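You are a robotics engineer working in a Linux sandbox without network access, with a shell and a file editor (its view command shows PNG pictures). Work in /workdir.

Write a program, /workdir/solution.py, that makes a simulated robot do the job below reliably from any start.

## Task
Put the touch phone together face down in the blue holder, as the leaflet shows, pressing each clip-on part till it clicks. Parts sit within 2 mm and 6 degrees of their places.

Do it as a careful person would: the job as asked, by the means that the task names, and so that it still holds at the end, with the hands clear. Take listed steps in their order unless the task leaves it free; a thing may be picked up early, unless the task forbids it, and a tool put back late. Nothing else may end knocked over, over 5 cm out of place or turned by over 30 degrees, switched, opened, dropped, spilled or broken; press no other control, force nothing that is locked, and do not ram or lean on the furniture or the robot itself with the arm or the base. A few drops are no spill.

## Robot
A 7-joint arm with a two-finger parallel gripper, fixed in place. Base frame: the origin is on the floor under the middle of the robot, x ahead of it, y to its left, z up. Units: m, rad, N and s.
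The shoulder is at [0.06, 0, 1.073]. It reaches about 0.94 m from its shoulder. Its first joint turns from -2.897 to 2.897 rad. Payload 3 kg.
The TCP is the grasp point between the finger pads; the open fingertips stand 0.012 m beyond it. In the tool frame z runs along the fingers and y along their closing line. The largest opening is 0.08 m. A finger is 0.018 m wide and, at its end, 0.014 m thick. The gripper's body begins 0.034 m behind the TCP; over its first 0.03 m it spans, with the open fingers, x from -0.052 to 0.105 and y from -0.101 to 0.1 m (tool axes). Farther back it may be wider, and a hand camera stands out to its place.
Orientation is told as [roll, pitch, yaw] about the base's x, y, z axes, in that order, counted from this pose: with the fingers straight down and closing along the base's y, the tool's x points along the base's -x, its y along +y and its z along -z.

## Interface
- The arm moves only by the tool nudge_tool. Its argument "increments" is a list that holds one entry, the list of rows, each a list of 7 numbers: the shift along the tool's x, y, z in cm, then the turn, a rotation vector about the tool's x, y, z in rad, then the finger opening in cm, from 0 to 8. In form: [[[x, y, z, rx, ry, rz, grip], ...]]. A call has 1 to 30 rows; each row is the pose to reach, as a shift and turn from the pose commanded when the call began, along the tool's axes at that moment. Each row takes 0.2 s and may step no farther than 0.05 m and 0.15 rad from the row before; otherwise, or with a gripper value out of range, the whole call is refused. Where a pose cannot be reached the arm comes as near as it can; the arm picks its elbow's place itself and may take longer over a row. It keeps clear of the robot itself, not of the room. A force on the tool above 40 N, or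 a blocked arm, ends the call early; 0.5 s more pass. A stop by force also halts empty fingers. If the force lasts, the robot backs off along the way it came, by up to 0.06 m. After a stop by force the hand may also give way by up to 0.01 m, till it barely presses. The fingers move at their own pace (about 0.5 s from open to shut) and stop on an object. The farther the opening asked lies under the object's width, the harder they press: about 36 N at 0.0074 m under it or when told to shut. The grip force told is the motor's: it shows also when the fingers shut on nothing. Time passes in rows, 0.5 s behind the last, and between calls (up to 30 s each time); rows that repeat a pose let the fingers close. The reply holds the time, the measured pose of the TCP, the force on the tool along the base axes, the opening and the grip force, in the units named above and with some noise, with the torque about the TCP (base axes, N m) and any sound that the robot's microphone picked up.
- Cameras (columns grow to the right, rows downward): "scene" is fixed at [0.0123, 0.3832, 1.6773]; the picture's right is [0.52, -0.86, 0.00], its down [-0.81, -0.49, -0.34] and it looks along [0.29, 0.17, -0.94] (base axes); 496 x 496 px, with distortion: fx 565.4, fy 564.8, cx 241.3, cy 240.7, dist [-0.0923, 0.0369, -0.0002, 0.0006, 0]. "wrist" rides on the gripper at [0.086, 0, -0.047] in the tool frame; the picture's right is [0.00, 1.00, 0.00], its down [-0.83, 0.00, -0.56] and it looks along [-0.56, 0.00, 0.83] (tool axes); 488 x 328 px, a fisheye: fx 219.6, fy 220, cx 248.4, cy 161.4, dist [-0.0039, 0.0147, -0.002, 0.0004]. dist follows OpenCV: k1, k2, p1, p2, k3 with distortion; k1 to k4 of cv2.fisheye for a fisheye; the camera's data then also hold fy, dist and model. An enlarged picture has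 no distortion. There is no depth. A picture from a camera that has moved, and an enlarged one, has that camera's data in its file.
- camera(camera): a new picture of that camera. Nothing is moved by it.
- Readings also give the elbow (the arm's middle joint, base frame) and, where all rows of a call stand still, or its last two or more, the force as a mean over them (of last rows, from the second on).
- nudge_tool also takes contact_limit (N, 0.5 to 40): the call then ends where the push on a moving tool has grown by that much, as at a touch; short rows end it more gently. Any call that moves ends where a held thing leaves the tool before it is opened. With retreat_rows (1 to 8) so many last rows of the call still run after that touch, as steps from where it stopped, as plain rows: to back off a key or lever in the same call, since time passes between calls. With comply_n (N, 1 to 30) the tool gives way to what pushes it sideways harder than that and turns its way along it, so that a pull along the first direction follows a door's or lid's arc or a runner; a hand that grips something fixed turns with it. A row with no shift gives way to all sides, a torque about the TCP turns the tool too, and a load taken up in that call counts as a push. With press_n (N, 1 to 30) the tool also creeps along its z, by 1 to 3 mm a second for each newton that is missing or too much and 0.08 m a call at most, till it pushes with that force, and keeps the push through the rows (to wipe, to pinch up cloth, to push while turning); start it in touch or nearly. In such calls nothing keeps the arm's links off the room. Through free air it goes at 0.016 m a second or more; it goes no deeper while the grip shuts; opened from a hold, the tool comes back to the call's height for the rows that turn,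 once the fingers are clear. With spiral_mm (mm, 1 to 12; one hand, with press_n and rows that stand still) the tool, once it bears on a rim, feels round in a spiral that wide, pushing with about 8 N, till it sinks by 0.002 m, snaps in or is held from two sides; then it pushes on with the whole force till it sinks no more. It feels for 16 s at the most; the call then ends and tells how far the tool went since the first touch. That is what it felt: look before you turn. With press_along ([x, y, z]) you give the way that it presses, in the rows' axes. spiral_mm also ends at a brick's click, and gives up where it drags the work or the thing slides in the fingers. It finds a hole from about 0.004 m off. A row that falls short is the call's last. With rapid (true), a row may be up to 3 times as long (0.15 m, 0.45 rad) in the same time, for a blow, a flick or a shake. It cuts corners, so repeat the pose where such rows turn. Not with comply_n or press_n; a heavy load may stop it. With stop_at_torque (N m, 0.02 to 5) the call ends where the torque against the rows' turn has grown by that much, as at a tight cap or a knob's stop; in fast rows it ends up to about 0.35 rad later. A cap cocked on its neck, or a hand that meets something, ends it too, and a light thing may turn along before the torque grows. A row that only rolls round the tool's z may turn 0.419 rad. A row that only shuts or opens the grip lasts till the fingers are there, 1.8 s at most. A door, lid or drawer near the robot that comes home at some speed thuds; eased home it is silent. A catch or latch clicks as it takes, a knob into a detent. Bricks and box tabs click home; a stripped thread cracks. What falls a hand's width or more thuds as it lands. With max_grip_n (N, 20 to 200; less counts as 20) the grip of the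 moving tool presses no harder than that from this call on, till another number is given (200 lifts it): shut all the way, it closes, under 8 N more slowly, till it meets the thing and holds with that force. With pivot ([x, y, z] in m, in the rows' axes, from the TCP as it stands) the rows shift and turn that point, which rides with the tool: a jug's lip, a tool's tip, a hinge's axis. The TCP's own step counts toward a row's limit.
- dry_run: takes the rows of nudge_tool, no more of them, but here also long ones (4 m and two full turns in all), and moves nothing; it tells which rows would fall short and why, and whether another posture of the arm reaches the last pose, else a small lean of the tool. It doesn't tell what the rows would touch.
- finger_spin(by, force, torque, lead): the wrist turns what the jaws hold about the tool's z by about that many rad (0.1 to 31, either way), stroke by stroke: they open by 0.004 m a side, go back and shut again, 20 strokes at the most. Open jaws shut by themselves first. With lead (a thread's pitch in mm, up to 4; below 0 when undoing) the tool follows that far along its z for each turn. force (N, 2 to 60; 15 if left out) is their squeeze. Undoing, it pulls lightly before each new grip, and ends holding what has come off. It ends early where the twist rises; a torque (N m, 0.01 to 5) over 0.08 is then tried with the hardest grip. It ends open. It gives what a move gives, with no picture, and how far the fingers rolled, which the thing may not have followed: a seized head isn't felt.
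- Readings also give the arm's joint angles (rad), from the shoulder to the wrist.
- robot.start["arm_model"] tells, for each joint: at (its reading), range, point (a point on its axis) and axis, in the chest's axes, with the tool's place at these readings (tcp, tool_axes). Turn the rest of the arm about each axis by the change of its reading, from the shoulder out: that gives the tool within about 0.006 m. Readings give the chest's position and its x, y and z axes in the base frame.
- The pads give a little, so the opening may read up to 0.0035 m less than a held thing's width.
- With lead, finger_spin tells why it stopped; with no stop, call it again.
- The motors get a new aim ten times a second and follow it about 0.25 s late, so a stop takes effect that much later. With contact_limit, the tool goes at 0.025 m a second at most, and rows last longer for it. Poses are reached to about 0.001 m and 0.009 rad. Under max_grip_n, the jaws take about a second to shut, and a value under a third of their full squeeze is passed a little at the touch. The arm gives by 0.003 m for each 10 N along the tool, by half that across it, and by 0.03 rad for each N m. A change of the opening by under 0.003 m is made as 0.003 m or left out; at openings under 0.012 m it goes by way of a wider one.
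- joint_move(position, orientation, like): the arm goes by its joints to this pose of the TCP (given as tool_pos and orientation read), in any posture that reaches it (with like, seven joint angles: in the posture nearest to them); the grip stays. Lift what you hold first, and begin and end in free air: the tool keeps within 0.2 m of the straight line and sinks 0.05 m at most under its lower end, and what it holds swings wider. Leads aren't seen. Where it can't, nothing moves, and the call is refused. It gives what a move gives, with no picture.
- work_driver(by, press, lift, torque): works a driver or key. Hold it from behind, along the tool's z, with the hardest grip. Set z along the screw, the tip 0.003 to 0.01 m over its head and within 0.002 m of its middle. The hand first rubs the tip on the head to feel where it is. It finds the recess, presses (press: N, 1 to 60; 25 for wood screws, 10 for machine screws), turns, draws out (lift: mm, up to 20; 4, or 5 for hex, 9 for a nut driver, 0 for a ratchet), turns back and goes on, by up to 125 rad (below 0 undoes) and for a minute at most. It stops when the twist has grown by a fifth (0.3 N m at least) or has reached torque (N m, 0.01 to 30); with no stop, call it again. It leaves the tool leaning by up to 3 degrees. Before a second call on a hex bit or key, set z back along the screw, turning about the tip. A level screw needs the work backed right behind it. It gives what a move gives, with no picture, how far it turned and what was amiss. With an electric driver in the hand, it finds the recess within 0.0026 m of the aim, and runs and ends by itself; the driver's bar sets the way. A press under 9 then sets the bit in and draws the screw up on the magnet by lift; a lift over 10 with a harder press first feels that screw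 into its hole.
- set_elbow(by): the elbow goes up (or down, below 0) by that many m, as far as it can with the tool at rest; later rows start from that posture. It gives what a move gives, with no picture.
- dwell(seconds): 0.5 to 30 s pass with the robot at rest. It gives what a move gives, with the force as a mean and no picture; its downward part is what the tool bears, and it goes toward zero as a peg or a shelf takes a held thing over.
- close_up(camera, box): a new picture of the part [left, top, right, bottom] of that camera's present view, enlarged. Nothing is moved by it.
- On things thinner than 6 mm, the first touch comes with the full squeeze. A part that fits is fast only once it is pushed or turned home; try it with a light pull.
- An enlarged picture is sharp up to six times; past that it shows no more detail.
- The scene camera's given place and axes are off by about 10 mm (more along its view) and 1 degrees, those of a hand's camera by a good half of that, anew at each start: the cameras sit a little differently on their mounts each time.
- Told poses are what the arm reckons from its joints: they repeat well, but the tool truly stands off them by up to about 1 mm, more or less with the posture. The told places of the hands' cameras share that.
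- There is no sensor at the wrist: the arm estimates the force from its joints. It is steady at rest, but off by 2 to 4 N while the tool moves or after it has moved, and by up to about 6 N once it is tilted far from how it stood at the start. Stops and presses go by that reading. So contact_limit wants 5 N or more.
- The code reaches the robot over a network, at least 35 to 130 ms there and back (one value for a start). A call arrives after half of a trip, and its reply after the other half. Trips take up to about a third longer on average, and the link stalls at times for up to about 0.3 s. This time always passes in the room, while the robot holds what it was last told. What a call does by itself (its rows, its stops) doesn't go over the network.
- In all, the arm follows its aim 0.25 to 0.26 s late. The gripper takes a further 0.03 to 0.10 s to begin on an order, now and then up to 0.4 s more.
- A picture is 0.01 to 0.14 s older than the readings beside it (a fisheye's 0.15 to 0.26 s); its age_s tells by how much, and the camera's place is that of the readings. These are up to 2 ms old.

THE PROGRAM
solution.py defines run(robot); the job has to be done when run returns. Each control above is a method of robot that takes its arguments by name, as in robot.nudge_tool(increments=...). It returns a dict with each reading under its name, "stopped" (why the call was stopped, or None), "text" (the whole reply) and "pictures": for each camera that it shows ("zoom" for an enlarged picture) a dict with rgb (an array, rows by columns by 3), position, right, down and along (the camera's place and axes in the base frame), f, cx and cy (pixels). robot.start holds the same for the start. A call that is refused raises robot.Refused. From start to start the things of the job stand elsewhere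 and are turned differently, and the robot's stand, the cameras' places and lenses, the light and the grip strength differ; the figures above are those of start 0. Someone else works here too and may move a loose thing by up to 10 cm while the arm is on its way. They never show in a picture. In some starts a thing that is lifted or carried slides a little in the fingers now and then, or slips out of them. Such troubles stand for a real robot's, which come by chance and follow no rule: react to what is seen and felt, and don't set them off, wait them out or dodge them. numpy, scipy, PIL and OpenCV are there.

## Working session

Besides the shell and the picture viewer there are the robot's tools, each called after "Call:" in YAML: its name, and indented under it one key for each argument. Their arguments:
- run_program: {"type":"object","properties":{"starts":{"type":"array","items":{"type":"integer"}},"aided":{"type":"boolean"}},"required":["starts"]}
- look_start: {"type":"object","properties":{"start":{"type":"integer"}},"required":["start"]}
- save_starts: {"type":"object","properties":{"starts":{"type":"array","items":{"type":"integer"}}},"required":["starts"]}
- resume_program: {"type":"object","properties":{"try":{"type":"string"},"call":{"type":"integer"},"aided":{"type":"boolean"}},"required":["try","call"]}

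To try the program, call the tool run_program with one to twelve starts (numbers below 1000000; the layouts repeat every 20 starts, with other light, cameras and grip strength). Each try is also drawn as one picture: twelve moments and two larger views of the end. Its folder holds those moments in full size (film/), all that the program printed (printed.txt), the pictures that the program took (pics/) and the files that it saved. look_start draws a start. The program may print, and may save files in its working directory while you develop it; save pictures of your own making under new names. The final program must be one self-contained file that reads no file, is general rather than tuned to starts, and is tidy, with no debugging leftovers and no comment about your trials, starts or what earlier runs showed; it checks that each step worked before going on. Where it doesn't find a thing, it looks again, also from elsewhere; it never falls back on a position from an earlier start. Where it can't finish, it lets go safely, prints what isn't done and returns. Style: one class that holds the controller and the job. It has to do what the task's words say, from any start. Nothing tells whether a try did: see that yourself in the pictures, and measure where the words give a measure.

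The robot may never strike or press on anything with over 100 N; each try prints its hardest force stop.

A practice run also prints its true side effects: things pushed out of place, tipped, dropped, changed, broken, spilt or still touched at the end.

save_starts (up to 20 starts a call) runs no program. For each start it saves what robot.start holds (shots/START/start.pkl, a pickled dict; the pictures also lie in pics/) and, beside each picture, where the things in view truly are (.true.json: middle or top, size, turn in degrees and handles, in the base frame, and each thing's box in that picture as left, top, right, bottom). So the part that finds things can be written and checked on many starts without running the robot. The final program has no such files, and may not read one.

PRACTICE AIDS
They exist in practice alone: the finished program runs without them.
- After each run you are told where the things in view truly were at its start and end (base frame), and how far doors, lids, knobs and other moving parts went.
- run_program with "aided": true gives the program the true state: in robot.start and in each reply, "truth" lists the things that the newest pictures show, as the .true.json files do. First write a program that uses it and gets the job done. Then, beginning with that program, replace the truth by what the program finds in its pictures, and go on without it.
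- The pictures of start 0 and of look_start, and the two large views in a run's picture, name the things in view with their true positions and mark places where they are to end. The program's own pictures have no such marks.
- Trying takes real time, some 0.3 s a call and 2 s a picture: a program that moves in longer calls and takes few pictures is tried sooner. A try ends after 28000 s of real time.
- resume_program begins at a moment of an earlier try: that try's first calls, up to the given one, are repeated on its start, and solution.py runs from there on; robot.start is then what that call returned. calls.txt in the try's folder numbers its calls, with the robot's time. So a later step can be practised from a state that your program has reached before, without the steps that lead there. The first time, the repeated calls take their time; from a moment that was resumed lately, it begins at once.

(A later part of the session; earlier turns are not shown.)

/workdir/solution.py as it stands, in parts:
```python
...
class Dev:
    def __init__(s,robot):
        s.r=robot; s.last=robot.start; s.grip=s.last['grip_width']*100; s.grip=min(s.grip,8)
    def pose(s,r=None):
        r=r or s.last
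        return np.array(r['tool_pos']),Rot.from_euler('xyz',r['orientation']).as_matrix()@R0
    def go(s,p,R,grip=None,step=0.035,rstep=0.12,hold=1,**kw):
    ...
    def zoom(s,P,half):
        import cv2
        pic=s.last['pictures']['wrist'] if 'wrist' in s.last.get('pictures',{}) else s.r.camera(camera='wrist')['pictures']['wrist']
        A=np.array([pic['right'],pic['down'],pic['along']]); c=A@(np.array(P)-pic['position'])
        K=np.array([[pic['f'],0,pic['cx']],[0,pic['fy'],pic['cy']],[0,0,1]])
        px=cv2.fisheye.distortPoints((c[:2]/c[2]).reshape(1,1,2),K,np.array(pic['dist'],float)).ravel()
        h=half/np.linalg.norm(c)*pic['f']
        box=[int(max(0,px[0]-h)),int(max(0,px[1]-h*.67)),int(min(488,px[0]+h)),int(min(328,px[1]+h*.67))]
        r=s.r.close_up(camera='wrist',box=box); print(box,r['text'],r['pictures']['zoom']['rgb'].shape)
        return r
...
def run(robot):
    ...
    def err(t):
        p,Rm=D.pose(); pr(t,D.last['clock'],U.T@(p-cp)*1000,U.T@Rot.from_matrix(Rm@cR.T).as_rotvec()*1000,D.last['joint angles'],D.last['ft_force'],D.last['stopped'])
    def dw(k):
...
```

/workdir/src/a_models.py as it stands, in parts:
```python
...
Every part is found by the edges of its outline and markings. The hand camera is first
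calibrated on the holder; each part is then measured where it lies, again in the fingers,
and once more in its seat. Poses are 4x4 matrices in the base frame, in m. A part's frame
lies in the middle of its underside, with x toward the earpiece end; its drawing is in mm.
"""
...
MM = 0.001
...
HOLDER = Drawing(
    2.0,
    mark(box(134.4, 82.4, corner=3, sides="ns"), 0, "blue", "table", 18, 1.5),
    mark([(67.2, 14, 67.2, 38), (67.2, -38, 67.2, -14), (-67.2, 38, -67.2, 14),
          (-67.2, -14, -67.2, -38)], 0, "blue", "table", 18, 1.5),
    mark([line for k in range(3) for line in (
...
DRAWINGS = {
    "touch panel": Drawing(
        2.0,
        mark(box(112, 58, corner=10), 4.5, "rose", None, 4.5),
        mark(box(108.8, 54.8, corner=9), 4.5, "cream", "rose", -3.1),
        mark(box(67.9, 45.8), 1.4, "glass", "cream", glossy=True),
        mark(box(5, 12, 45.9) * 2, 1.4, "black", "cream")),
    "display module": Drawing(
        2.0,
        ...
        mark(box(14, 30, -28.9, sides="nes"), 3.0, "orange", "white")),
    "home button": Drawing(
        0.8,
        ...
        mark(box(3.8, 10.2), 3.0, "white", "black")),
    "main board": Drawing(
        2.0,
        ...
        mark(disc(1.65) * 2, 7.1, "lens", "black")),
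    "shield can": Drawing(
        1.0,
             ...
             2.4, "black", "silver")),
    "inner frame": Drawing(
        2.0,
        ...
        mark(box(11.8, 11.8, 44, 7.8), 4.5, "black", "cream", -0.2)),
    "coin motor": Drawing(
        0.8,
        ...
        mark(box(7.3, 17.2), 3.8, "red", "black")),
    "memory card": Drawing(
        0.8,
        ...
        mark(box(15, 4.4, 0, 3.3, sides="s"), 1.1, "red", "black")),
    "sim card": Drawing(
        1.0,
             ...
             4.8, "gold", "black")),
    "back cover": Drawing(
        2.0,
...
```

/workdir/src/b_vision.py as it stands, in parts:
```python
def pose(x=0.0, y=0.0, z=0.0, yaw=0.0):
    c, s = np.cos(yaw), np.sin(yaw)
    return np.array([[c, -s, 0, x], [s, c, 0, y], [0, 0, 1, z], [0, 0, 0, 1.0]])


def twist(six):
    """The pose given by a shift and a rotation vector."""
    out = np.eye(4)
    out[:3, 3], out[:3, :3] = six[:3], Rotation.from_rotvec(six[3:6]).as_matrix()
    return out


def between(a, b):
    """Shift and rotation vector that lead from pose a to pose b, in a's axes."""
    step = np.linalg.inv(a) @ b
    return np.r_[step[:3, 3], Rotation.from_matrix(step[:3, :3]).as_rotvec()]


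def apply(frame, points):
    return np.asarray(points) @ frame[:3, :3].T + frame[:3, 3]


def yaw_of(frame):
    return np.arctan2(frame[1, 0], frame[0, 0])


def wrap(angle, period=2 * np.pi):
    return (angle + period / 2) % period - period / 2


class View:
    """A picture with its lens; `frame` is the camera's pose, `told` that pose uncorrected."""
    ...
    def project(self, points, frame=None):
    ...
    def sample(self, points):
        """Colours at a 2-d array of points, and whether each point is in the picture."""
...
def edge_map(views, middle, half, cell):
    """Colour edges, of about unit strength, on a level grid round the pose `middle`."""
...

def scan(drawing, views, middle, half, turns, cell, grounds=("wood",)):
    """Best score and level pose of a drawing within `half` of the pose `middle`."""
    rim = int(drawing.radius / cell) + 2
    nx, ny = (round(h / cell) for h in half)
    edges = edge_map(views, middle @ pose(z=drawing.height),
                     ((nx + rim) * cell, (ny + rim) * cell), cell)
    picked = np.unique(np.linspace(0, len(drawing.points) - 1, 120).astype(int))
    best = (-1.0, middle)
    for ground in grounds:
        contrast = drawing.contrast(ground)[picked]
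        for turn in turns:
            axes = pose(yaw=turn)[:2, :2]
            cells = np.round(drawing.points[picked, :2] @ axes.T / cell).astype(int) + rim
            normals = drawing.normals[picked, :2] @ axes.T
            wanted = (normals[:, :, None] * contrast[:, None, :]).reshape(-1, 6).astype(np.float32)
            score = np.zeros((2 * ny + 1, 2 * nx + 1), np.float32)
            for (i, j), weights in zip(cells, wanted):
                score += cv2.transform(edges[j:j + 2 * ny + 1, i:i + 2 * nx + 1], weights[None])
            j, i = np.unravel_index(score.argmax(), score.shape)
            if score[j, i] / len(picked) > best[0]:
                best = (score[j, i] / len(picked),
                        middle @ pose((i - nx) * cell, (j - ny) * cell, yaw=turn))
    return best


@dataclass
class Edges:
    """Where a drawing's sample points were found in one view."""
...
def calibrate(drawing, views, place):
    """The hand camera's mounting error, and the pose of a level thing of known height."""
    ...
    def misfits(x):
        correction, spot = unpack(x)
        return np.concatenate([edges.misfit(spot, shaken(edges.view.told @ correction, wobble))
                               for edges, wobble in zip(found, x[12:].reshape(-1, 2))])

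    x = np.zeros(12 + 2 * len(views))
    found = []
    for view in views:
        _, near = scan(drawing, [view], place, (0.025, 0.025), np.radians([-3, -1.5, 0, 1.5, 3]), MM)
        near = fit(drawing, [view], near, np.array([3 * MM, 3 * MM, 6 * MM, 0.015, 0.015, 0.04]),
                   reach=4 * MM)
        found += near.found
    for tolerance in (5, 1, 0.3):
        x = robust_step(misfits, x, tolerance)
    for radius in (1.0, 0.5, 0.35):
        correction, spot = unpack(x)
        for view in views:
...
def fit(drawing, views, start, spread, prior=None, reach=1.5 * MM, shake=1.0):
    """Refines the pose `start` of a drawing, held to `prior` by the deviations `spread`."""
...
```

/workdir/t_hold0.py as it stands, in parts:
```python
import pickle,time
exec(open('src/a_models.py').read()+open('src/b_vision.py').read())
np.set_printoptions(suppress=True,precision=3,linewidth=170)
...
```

```bash
cd /workdir && python3 - <<'E'
s=open('src/b_vision.py').read()
a=s.index('def scan('); b=s.index('@dataclass\nclass Edges')
s=s[:a]+'''def scan(drawing, views, middle, half, turns, cell, count=1, grounds=("wood",)):
    """The best few level poses of a drawing within `half` of the pose `middle`, with scores."""
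    rim = int(drawing.radius / cell) + 2
    nx, ny = (round(h / cell) for h in half)
    edges = edge_map(views, middle @ pose(z=drawing.height),
                     ((nx + rim) * cell, (ny + rim) * cell), cell)
    picked = np.unique(np.linspace(0, len(drawing.points) - 1, 120).astype(int))
    best = np.full((2 * ny + 1, 2 * nx + 1), -1, np.float32)
    best_turn = np.zeros_like(best)
    for ground in grounds:
        contrast = drawing.contrast(ground)[picked]
        for turn in turns:
            axes = pose(yaw=turn)[:2, :2]
            cells = np.round(drawing.points[picked, :2] @ axes.T / cell).astype(int) + rim
            normals = drawing.normals[picked, :2] @ axes.T
            wanted = (normals[:, :, None] * contrast[:, None, :]).reshape(-1, 6).astype(np.float32)
            score = np.zeros_like(best)
            for (i, j), weights in zip(cells, wanted / len(picked)):
                score += cv2.transform(edges[j:j + 2 * ny + 1, i:i + 2 * nx + 1], weights[None])
            best_turn[score > best] = turn
            best = np.maximum(best, score)
    peaks = []
    for _ in range(count):
        j, i = np.unravel_index(best.argmax(), best.shape)
        peaks.append((float(best[j, i]),
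                      middle @ pose((i - nx) * cell, (j - ny) * cell, yaw=best_turn[j, i])))
        cv2.circle(best, (int(i), int(j)), int(0.6 * rim) + 2, -1, -1)
    return peaks


'''+s[b:]
s=s.replace("_, near = scan(drawing, [view], place, (0.025, 0.025), np.radians([-3, -1.5, 0, 1.5, 3]), MM)","_, near = scan(drawing, [view], place, (0.015, 0.015), np.radians([-3, -1.5, 0, 1.5, 3]), MM)[0]")
open('src/b_vision.py','w').write(s)
E
cat > src/c_job.py <<'E'
@dataclass
class Part:
    """How a part is held and where it goes; lengths in mm."""
    name: str
    base: str        # the thing that carries its seat
    seat: tuple      # in the base's frame
    turn: float      # of the hand against the part: 0 closes the jaws across the phone
    width: float     # between the jaws
    hold: float      # height of the fingertips over the part's underside
    floor: float     # the lowest the fingertips may go, in the base's frame
    top: float       # height of the face that is pressed
    period: float = 2 * np.pi


ALONG = -np.pi / 2
PARTS = [
    Part("touch panel", "holder", (0, 0, 0), 0, 58, 1.0, 0.8, 1.4),
    Part("display module", "touch panel", (0, 0, 1.4), 0, 49.6, 1.3, 5.0, 3.0),
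    Part("home button", "touch panel", (-45.9, 0, 1.4), ALONG, 8, 1.4, 6.4, 3.0),
    Part("earpiece", "touch panel", (45.9, 0, 1.4), ALONG, 6, 1.4, 6.4, 3.0),
    Part("main board", "touch panel", (0, 0, 4.5), 0, 49.6, -0.8, 5.0, 1.2),
    Part("camera", "main board", (44, 7.8, 1.2), 0, 9, 2.6, 3.6, 7.1),
    Part("shield can", "main board", (-2, 0, 1.2), 0, 18, 0.6, 1.6, 2.4),
    Part("inner frame", "touch panel", (0, 0, 4.5), 0, 58, 1.0, 1.0, 4.5),
    Part("coin motor", "inner frame", (43.9, -13, 4.5), ALONG, 10, 1.6, 7.4, 3.4),
    Part("ringer", "inner frame", (-45.9, 0, 4.5), ALONG, 10, 2.0, 6.5, 3.8),
    Part("memory card", "inner frame", (24, 15, 6.1), 0, 11, -0.7, 7.4, 1.1),
    Part("sim card", "inner frame", (24, -11, 6.1), 0, 25, -0.7, 7.4, 0.85),
    Part("battery", "inner frame", (-12, 0, 4.5), 0, 37.6, 2.0, 6.5, 4.8),
    Part("back cover", "inner frame", (0, 0, 5.5), 0, 58, 1.0, 1.0, 5.3),
]
DRAWINGS["holder"] = HOLDER

TOOL = pose(z=0.012) @ np.diag([1.0, -1, -1, 1])   # the TCP's frame in the hand's
SHOULDER = np.array([0.06, 0.0])
REACH = 0.785          # from the shoulder, with the fingers straight down
HOLDER_HEIGHT = 0.758  # a first guess; it is then felt
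CRUISE = 0.032         # height of the fingertips over the holder while the hand travels
BEHIND = 0.012         # the leaflet leaves the hand this much room behind the holder's middle
LYING = np.array([3 * MM, 3 * MM, 2 * MM, 0.002, 0.002, 0.06])
SEATED = np.array([0.5 * MM, 0.5 * MM, 0.5 * MM, 0.002, 0.002, 0.01])
LOOSE = np.array([2 * MM, 2 * MM, 1.5 * MM, 0.1, 0.1, 0.08])
HELD = np.array([1.5 * MM, 1.0 * MM, 0.2 * MM, 0.005, 0.01, 0.03])


class Trouble(Exception):
    """A step that could not be done."""


class PhoneAssembler:
    """Controls the arm and does the job.

    The hand's frame lies between the fingertips, with z up and x toward the hand camera.
    """

    def __init__(self, robot):
        self.robot = robot
        self.read(robot.start)
        self.aim, self.unsure = self.hand, False
        self.opening = 0.08
        self.fisheye = robot.start["pictures"]["wrist"]
        self.mount = np.linalg.inv(self.hand) @ View(self.fisheye).told
        self.correction = np.eye(4)
        self.level = HOLDER_HEIGHT
        self.placed, self.stands, self.pulls, self.overview = {}, [], [], []

    def note(self, *words):
        pass

    # Moving

    def read(self, reply):
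        self.reply = reply
        tool = np.eye(4)
        tool[:3, :3] = Rotation.from_euler("xyz", reply["orientation"]).as_matrix() * (-1, 1, -1)
        tool[:3, 3] = reply["tool_pos"]
        self.hand = tool @ np.linalg.inv(TOOL)

    def nudge(self, steps, **options):
        rows = [[*map(float, step[:3] * 100), *map(float, step[3:]), self.opening * 100]
                for step in steps]
        self.read(self.robot.nudge_tool(increments=[rows], **options))

    def move(self, target, pace=0.03, trust=0.3, **options):
        """Goes straight to a pose, `pace` a row, and tells whether it got there unstopped.

        Rows count from the commanded pose, which is not told: `aim` keeps track of it, and is
        drawn toward the measured pose by the share `trust`.
        """
        while True:
            step = between(self.aim @ TOOL, target @ TOOL)
            needed = int(max(np.linalg.norm(step[:3]) / pace, np.linalg.norm(step[3:]) / 0.12)) + 1
            shares = np.arange(1, min(needed, 28) + 1) / needed
            self.nudge([step * share for share in (*shares, shares[-1], shares[-1])], **options)
            if self.reply["stopped"]:
                self.aim, self.unsure = self.hand, True
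                return False
            self.aim = self.aim @ TOOL @ twist(step * shares[-1]) @ np.linalg.inv(TOOL)
            error = between(self.aim, self.hand)
            if self.unsure or (trust and np.linalg.norm(error[:3]) > 2.5 * MM):
                self.aim, self.unsure = self.hand, False
            else:
                self.aim = self.aim @ twist(error * trust)
            if shares[-1] == 1:
                return True

    def rise(self, height, pace=0.01):
        self.move(pose(z=height) @ self.aim, pace)

    def travel(self, target):
        """Goes to a pose by way of the cruising height."""
        height = self.level + CRUISE
        if self.aim[2, 3] < height - 3 * MM:
            self.rise(height - self.aim[2, 3])
        above = pose(z=max(0.0, height - target[2, 3])) @ target
        for leg in (above, target) if above[2, 3] > target[2, 3] else (target,):
            if not self.move(leg):
                raise Trouble(f"the arm was stopped on its way: {self.reply['stopped']}")

    def settle(self, target):
        """Comes down exactly onto a pose. The joints stick, so each correction starts from above."""
        for _ in range(5):
            self.move(pose(z=5 * MM) @ target, trust=0)
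            self.move(target, pace=2 * MM, trust=0.8)
            error = between(target, self.hand)
            self.note("settle", error * 1000)
            if np.linalg.norm(error[:2]) < 0.25 * MM and abs(error[5]) < 0.005 and abs(error[2]) < 0.4 * MM:
                break

    def set_opening(self, opening, **options):
        self.opening = float(np.clip(opening, 0, 0.08))
        self.nudge([np.zeros(6)] * 6, **options)

    def feel(self, depth):
        """Lowers the hand slowly by up to `depth`; tells whether it touched something."""
        return not self.move(pose(z=-depth) @ self.aim, pace=0.7 * MM, trust=0, contact_limit=6)

    # Looking

    def snap(self, spot, radius):
        """An enlarged picture of the surroundings of a point, from where the hand is."""
        wide = View(self.fisheye)
        wide.frame = self.hand @ self.mount @ self.correction
        size = np.array(wide.rgb.shape[1::-1])
        middle = np.clip(wide.project(spot), 30, size - 30)
        half = max(30, wide.lens["f"] * np.arctan(radius / np.linalg.norm(spot - wide.frame[:3, 3])))
        corners = np.r_[np.maximum(middle - half, 0), np.minimum(middle + half, size)]
        reply = self.robot.close_up(camera="wrist", box=[int(c) for c in corners])
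        return View(reply["pictures"]["zoom"], self.correction)

    def look(self, spot, radius, yaw, ahead, height):
        """Photographs a point with the fingertips `ahead` of it and `height` over it."""
        target = pose(*spot, yaw) @ pose(-ahead, 0, height)
        out = target[:2, 3] - SHOULDER
        target[:2, 3] -= out * max(0.0, 1 - (REACH + 0.01) / np.linalg.norm(out))
        self.travel(target)
        return self.snap(spot, radius)

    def look_over(self, name, place, turn, margin=4 * MM):
        """Steep and slanting views of a thing, with the hand turned as it is to work there."""
        drawing, yaw = DRAWINGS[name], yaw_of(place) + turn
        middle = apply(place, (0, 0, drawing.height))
        if drawing.radius > 0.04:
            views = [self.look(apply(place, (x, 0, drawing.height)), 0.042 + margin, yaw, 0.06, 0.05)
                     for x in (-0.028, 0.028)]
        else:
            views = [self.look(middle, drawing.radius + margin, yaw, 0.065, 0.04)]
        return views + [self.look(middle, 0.8 * drawing.radius + margin, yaw, 0.0, 0.035)]

    def find_holder(self):
        """Finds the holder in the scene camera's picture and confirms it from above."""
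        scene = View(self.robot.start["pictures"]["scene"])
        for _, guess in scan(HOLDER, [scene], pose(0.4, 0.3, self.level), (0.5, 0.6),
                             np.radians(np.arange(-180, 180, 5)), 4 * MM, count=6):
            colours, seen = scene.sample(apply(guess, HOLDER.points * 0.7)[None])
            red, _, blue = np.median(colours[0], axis=0)
            if blue < 1.25 * red or not seen.all():
                continue
            outward = np.arctan2(*(guess[:2, 3] - SHOULDER)[::-1])
            yaw = outward + np.pi + wrap(yaw_of(guess) + ALONG - outward - np.pi, np.pi)
            view = self.look(guess[:3, 3], 0.11, yaw, 0.0, 0.15)
            turns = np.radians([*range(-8, 9, 2), *range(172, 189, 2)])
            score, place = scan(HOLDER, [view], guess, (0.05, 0.05), turns, MM)[0]
            self.note("holder", score, place[:3, 3], np.degrees(yaw_of(place)))
            if score > 0.5:
                return place
        raise Trouble("the holder was not found")

    def calibrate_camera(self, holder):
        """Feels the holder's height, then fits the camera's mounting to views of the holder."""
        self.opening = 0.0
        self.travel(holder @ pose(z=0.014))
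        if not self.feel(0.03):
            raise Trouble("the holder's top was not felt")
        self.level = self.hand[2, 3]
        self.note("level", self.level, self.reply["ft_force"])
        holder[2, 3] = self.level
        self.rise(0.02)
        self.opening = 0.08
        views = []
        for turn in (0.3, ALONG):
            for x, ahead, height in ((0.0, 0.07, 0.11), (0.03, 0.06, 0.05), (-0.03, 0.06, 0.05),
                                     (0.02, -0.01, 0.04), (0.0, -0.02, 0.09)):
                views.append(self.look(apply(holder, (x, 0, 0)), 0.075, yaw_of(holder) + turn,
                                       ahead, height))
        self.correction, result = calibrate(HOLDER, views, holder)
        self.note("calibrated", between(np.eye(4), self.correction) * 1000, result)
        if result.quality < 0.5:
            raise Trouble("the hand camera could not be calibrated")
        self.placed["holder"] = result.place

    def survey(self):
        """Photographs the work area from above."""
        holder = self.placed["holder"]
        self.opening = 0.08
        self.overview = [self.look(apply(holder, (x, y, 0)), 0.115, yaw_of(holder) + ALONG, 0.02, 0.15)
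                         for y, xs in ((-0.13, (-0.17, 0.02, 0.21)), (-0.01, (0.21, 0.02, -0.17)))
                         for x in xs]

    def candidates(self, name):
        drawing = DRAWINGS[name]
        middle = self.placed["holder"] @ pose(0.02, -0.09, -2 * MM)
        large = drawing.radius > 0.025
        found = scan(drawing, self.overview, middle, (0.28, 0.16),
                     np.radians(np.arange(-8, 9, 2 if large else 8)), (1.5 if large else 0.9) * MM, count=3)
        self.note("candidates", name, [(round(s, 2), between(self.placed["holder"], p)[[0, 1, 5]] * 1000)
                                       for s, p in found])
        return found

    def measure(self, part, guess):
        """The exact pose of a loose part that is about at `guess`, or None."""
        drawing = DRAWINGS[part.name]
        views = self.look_over(part.name, guess, part.turn, 7 * MM)
        score, near = scan(drawing, views[:-1], guess, (6 * MM, 6 * MM), np.radians(np.arange(-8, 9, 1.0)),
                           0.5 * MM)[0]
        result = fit(drawing, views, near, LYING)
        self.note("measure", part.name, score, between(guess, result.place) * 1000, result)
        return result.place if result.quality > 0.5 else None

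    def locate(self, part):
        for _ in range(2):
            for _, guess in self.candidates(part.name):
                if self.bring_near(guess):
                    guess = self.pulls[-1][1] @ guess
                place = self.measure(part, guess)
                if place is not None:
                    return place
            self.survey()
        raise Trouble(f"the {part.name} was not found")

    # Trays

    def bring_near(self, place):
        """Draws a part's tray forward if the part is out of reach or too near the leaflet."""
        holder = self.placed["holder"]
        forward = -holder[:3, 1]
        x, y = between(holder, place)[:2]
        distance = max(0.0, y - BEHIND)
        while np.linalg.norm((place[:3, 3] + distance * forward)[:2] - SHOULDER) > REACH and distance < 0.13:
            distance += 2 * MM
        stands = [stand for stand in self.stands if abs(between(holder, stand)[0] - x) < 0.03]
        if distance == 0 or not stands:
            return False
        shift = pose(*(forward * (distance + 4 * MM)))
        self.note("pull", distance)
        self.slide_tray(stands[0], shift)
        self.stands = [shift @ stand if any(stand is s for s in stands) else stand for stand in self.stands]
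        self.pulls.append((shift @ stands[0], shift))
        self.survey()
        return True

    def slide_tray(self, stand, shift):
        """Grips an empty stand and moves its tray along the table."""
        self.opening = 0.08
        self.look(stand[:3, 3], 0.06, yaw_of(stand), 0.03, 0.05)
        self.travel(pose(z=5 * MM) @ stand)
        self.feel(10 * MM)
        self.set_opening(0, max_grip_n=20)
        self.note("stand", self.reply["grip_width"], self.reply["text"])
        self.move(shift @ self.aim, pace=0.008, trust=0)
        self.note("slid", self.reply["text"])
        self.set_opening(self.reply["grip_width"] + 0.012)
        self.rise(0.02)

    # Parts

    def pick(self, part, place):
        """Grips a part and lifts it; gives its expected pose in the hand."""
        grip = place @ pose(z=part.hold * MM, yaw=part.turn)
        grip = pose(*grip[:3, 3], yaw_of(grip))
        self.opening = min(0.08, (part.width + 10) * MM)
        self.travel(pose(z=0.012) @ grip)
        self.settle(grip)
        held = np.linalg.inv(self.hand) @ place
        self.set_opening(0, max_grip_n=20)
        self.note("gripped", part.name, self.reply["grip_width"], self.reply["grip_force"],
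                  self.reply["ft_force"], held[:3, 3] * 1000)
        self.rise(8 * MM, pace=2 * MM)
        self.rise(0.022)
        return pose(held[0, 3], 0, held[2, 3], -part.turn)

    def look_at_held(self, part, held):
        drawing, place = DRAWINGS[part.name], self.hand @ held
        view = self.snap(apply(place, (0, 0, drawing.height)), 0.85 * drawing.radius + 5 * MM)
        spread = HELD if part.turn == 0 else HELD[[1, 0, 2, 4, 3, 5]]
        result = fit(drawing, [view], place, spread, shake=0.7)
        self.note("held", part.name, self.reply["grip_width"], between(place, result.place) * 1000, result)
        return np.linalg.inv(self.hand) @ result.place

    def seat_of(self, part):
        return self.placed[part.base] @ pose(*np.multiply(part.seat, MM))

    def put(self, part, held):
        seat = self.seat_of(part)
        self.travel(pose(z=0.02) @ seat @ np.linalg.inv(held))
        held = self.look_at_held(part, held)
        down = seat @ np.linalg.inv(held)
        lowest = max(down[2, 3] + 0.1 * MM, apply(self.placed[part.base], (0, 0, part.floor * MM))[2])
        start = max(down[2, 3] + (8 if part.name == "touch panel" else 4.5) * MM, lowest + MM)
        self.settle(pose(z=start - down[2, 3]) @ down)
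        touched = self.feel(self.hand[2, 3] - lowest)
        self.note("lowered", part.name, touched, between(down, self.hand) * 1000,
                  (self.hand[2, 3] - lowest) * 1000, self.reply["ft_force"], self.reply["text"][-200:])
        self.set_opening((part.width + 5) * MM)
        self.note("released", self.reply["text"])
        self.rise(8 * MM, pace=3 * MM)

    def inspect(self, part):
        seat = self.seat_of(part)
        self.opening = 0.08
        result = fit(DRAWINGS[part.name], self.look_over(part.name, seat, part.turn), seat, LOOSE)
        self.note("inspect", part.name, between(seat, result.place) * 1000, result)
        return result

    def press(self, part, place):
        face = place @ pose(z=part.top * MM, yaw=part.turn)
        face = pose(*face[:3, 3], yaw_of(face))
        self.opening = 0.0
        self.travel(pose(z=6 * MM) @ face)
        touched = self.feel(10 * MM)
        self.note("touch", part.name, touched, (self.hand[2, 3] - self.seat_of(part)[2, 3]) * 1000 - part.top,
                  self.reply["text"])
        self.nudge([np.zeros(6)] * 15, press_n=28)
        self.note("press", part.name, (self.hand[2, 3] - self.seat_of(part)[2, 3]) * 1000 - part.top,
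                  self.reply["text"])
        self.aim, self.unsure = self.hand, True
        self.rise(0.02, pace=4 * MM)

    def refresh_base(self, part):
        name = part.base
        self.opening = 0.08
        views = self.look_over(name, self.placed[name], part.turn)
        result = fit(DRAWINGS[name], views, self.placed[name], SEATED, reach=MM)
        self.note("base", name, between(self.placed[name], result.place) * 1000, result)
        self.placed[name] = result.place

    def fit_part(self, part):
        self.refresh_base(part)
        place = self.locate(part)
        held = self.pick(part, place)
        self.stands.append(place)
        held = self.look_at_held(part, held)
        self.put(part, held)
        result = self.inspect(part)
        if part.name != "touch panel":
            self.press(part, self.seat_of(part))
            result = self.inspect(part)
        offset = between(self.seat_of(part), result.place)
        self.placed[part.name] = self.seat_of(part) @ pose(offset[0], offset[1], 0, offset[5])

    def do_job(self):
        self.calibrate_camera(self.find_holder())
        self.survey()
        for part in PARTS:
            self.fit_part(part)
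        for stand, shift in reversed(self.pulls):
            self.slide_tray(stand, np.linalg.inv(shift))
        self.travel(self.placed["holder"] @ pose(0, -0.1, 0.15))


E
cat > src/z_dev.py <<'E'
import pickle, time, traceback
np.set_printoptions(suppress=True, precision=2, linewidth=200)


class Dev(PhoneAssembler):
    def __init__(self, robot):
        self.out = open("out.txt", "w")
        self.log, self.count, self.fits = [], 0, []
        super().__init__(robot)

    def snap(self, spot, radius):
        view = super().snap(spot, radius)
        view.number = len(self.log)
        self.log.append(dict(view.lens, hand=self.hand, opening=self.reply["grip_width"],
                             rgb=cv2.imencode(".jpg", view.lens["rgb"], [cv2.IMWRITE_JPEG_QUALITY, 96,
                                              cv2.IMWRITE_JPEG_SAMPLING_FACTOR, cv2.IMWRITE_JPEG_SAMPLING_FACTOR_444])[1]))
        return view

    def nudge(self, steps, **options):
        super().nudge(steps, **options)
        text = self.reply["text"]
        extra = [line for line in text.split("\n") if line.split(":")[0] not in (
            "clock", "tool_pos", "orientation", "ft_force", "ft_torque", "grip_width", "grip_force",
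            "joint angles", "elbow", "chest position", "chest axes", "mean force")]
        if extra or self.reply["stopped"]:
            self.note("   reply", self.reply["stopped"], extra)

    def note(self, *words):
        out = []
        for w in words:
            if isinstance(w, Fit):
                numbers = [e.view.number for e in w.found]
                self.fits.append((words[0], words[1] if isinstance(words[1], str) else "holder", w.place, numbers))
                w = "q=%.2f fit#%d views%s" % (w.quality, len(self.fits) - 1, numbers)
            elif isinstance(w, str) and "tool_pos" in w:
                w = "F%s" % self.reply["ft_force"]
            elif isinstance(w, (float, np.floating)):
                w = "%.4f" % w
            out.append(str(w))
        print("%.0f" % self.reply["clock"], *out, file=self.out, flush=True)


def run(robot):
    job = Dev(robot)
    try:
        job.do_job()
    except Exception:
        traceback.print_exc(file=job.out)
        print(traceback.format_exc()[-400:])
    job.out.close()
    pickle.dump(dict(views=job.log, fits=job.fits, correction=job.correction, placed=job.placed),
                open("log.pkl", "wb"))
E
cat > build.sh <<'E'
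#!/bin/bash
cd /workdir; cat src/a_models.py <(echo) src/b_vision.py src/c_job.py src/${1:-z_dev}.py > solution.py; python3 -m py_compile solution.py
E
chmod +x build.sh; ./build.sh; tail -30 runs/006_start19/out.txt | cut -c1-400; cat runs/005_start16/calls.txt | head -5
```

```text
  dw 39.9 [0.09 0.38 0.5 ] [ 0.   0.  -0.4] [1.025, 1.309, 0.227, 0.689, -0.239, 1.161, 0.394] [0.0, -1.3, -0.9] None
  dw 40.9 [0.09 0.38 0.5 ] [ 0.   0.  -0.4] [1.025, 1.309, 0.227, 0.689, -0.239, 1.161, 0.394] [0.0, -1.3, -0.9] None
  dw 42.0 [0.09 0.38 0.5 ] [ 0.   0.  -0.4] [1.025, 1.309, 0.227, 0.689, -0.239, 1.161, 0.394] [0.0, -1.4, -0.9] None
mv 42.9 [-0.48 -0.04  0.4 ] [ 0.   0.  -0.4] [1.028, 1.335, 0.223, 0.668, -0.239, 1.155, 0.394] [-0.1, -0.4, 1.8] None
  dw 43.9 [-0.41  0.03  0.3 ] [ 0.   0.  -0.4] [1.028, 1.333, 0.223, 0.668, -0.239, 1.155, 0.394] [-0.1, -0.4, 1.9] None
  dw 45.0 [-0.41  0.03  0.3 ] [ 0.   0.  -0.4] [1.028, 1.333, 0.223, 0.668, -0.239, 1.155, 0.394] [-0.1, -0.4, 1.9] None
  dw 46.0 [-0.41  0.03  0.3 ] [ 0.   0.  -0.4] [1.028, 1.333, 0.223, 0.668, -0.239, 1.155, 0.394] [-0.1, -0.4, 1.9] None
mv 47.6 [0.25 0.55 0.9 ] [ 2.  -0.  -0.4] [0.869, 0.895, 0.248, 1.276, -0.23, 0.997, 0.367] [0.1, 0.1, 0.9] None
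mv 49.0 [-0.17  0.04  0.6 ] [2.  0.  1.6] [0.846, 0.695, 0.278, 1.361, -0.197, 1.112, 0.365] [1.2, 0.4, 0.5] None
mv 51.0 [-0.21 -0.37  0.5 ] [0.  0.  1.6] [0.63, 0.801, 0.22, 1.44, -0.197, 0.922, 0.119] [-0.9, -0.5, 0.1] None
mv 52.4 [-0.   -0.52  0.4 ] [ 2.  -0.  -0.4] [0.602, 0.599, 0.25, 1.517, -0.162, 1.045, 0.105] [0.3, 1.1, 0.3] None
mv 55.2 [-0.64  0.26  0.3 ] [ 0.   0.  -0.4] [1.061, 0.86, 0.281, 1.349, -0.26, 0.969, 0.611] [0.0, -1.5, -1.1] None
mv 56.4 [-0.49 -0.21  0.2 ] [2.  0.  1.6] [1.138, 0.887, 0.281, 1.356, -0.272, 0.935, 0.696] [-0.4, 1.6, 0.6] None
mv 60.0 [-0.35  0.07  0.7 ] [-5.   -0.01  2.4 ] [1.436, 0.871, -0.124, 1.354, 0.12, 0.929, 2.066] [-0.4, -1.0, -0.3] None
mv 61.8 [ 0.21 -0.05  0.3 ] [-1.  -0.   3.4] [1.531, 0.796, -0.164, 1.62, 0.176, 0.742, 2.068] [0.0, -0.3, -1.1] None
mv 63.3 [-0.17 -0.14  0.2 ] [-3.   -0.01  3.4 ] [1.637, 1.187, -0.386, 0.935, 0.408, 1.086, 2.07] [-0.7, -0.2, -0.3] None
mv 64.8 [0.4  0.14 0.6 ] [-1.  -0.   3.4] [1.616, 1.285, -0.365, 0.866, 0.408, 1.051, 2.079] [-0.9, -0.2, 1.0] None
clock: 68.2
tool_pos: [0.1762, 0.767, 0.7549]
orientation: [-0.002, 0.002, -0.791]
ft_force: [-0.9, 1.5, -1.0]
ft_torque: [-0.13, -0.02, -0.04]
grip_width: 0.0
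grip_force: 25.6
joint angles: [1.621, 1.239, -0.367, 0.956, 0.415, 1.009, 2.058]
elbow: [0.0729, 0.3249, 1.1031]
joints allow a turn about the tool's z of: [0.0, -6.109]
chest position: [0.0001, -0.0001, 1.0727]
chest axes: [[1.0, 0.0, 0.0], [0.0, 1.0, 0.0], [0.0, 0.0, 1.0]]
[('panel rest', [0.288, 0.775, 0.748], -44.0, [0.132, 0.244, 0.016]), ('small parts rest', [0.367, 0.607, 0.748], -45.0, [0.196, 0.088, 0.016])]
1 2.2 s nudge_tool
2 4.8 s nudge_tool
3 5.0 s close_up
4 6.6 s nudge_tool
5 6.8 s close_up
```

```bash
cd /workdir && sed -i 's/"joint angles", "elbow", "chest position"/"joints allow a turn about the tool'"'"'s z of", "joint angles", "elbow", "chest position"/' src/z_dev.py && ./build.sh
```

```text
(no output)
```

Call:
run_program:
  starts: [16]
  aided: true

```text
start 16: the program ran to its end; ended at 1212 s after 882 calls; force stops 5, the hardest at 47 N; side effects: none; picture: runs/007_start16/film.png
truly, at the start (base frame, m): touch panel middle [0.132, 0.624, 0.76], turned -45.0 degrees; white display module middle [0.192, 0.684, 0.757], turned -45.0 degrees; earpiece middle [0.194, 0.537, 0.757], turned -45.0 degrees; home button middle [0.228, 0.503, 0.757], turned -45.0 degrees; main board middle [0.248, 0.74, 0.757], turned -45.0 degrees; ringer middle [0.226, 0.568, 0.758], turned -45.0 degrees; coin motor middle [0.26, 0.534, 0.758], turned -45.0 degrees; shield can middle [0.262, 0.469, 0.757], turned -45.0 degrees; square camera middle [0.296, 0.435, 0.76], turned -45.0 degrees; inner frame middle [0.379, 0.348, 0.759], turned -44.0 degrees; yellow sim card middle [0.293, 0.5, 0.756], turned -45.0 degrees; memory card middle [0.327, 0.466, 0.756], turned -45.0 degrees; teal battery middle [0.437, 0.408, 0.758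], turned -44.0 degrees; rose gold cover middle [0.494, 0.467, 0.759], turned -44.0 degrees; frame rest middle [0.437, 0.408, 0.75], turned -44.0 degrees; green charging lead middle [0.56, 0.228, 0.742]
truly, at the end (base frame, m): touch panel middle [0.351, 0.591, 0.762], turned -45.0 degrees; inner frame middle [0.351, 0.591, 0.766], turned -45.0 degrees; memory card middle [0.327, 0.466, 0.756], turned -45.0 degrees; rose gold cover middle [0.351, 0.591, 0.771], turned -45.0 degrees; small parts rest middle [0.261, 0.501, 0.748], turned -45.0 degrees; panel rest middle [0.193, 0.683, 0.748], turned -45.0 degrees; frame rest middle [0.437, 0.408, 0.75], turned -44.0 degrees; leaflet middle [0.479, 0.72, 0.873], turned -45.0 degrees; green wide plug middle [0.605, 0.309, 0.744], turned -45.0 degrees; green charging lead middle [0.56, 0.228, 0.742]
```

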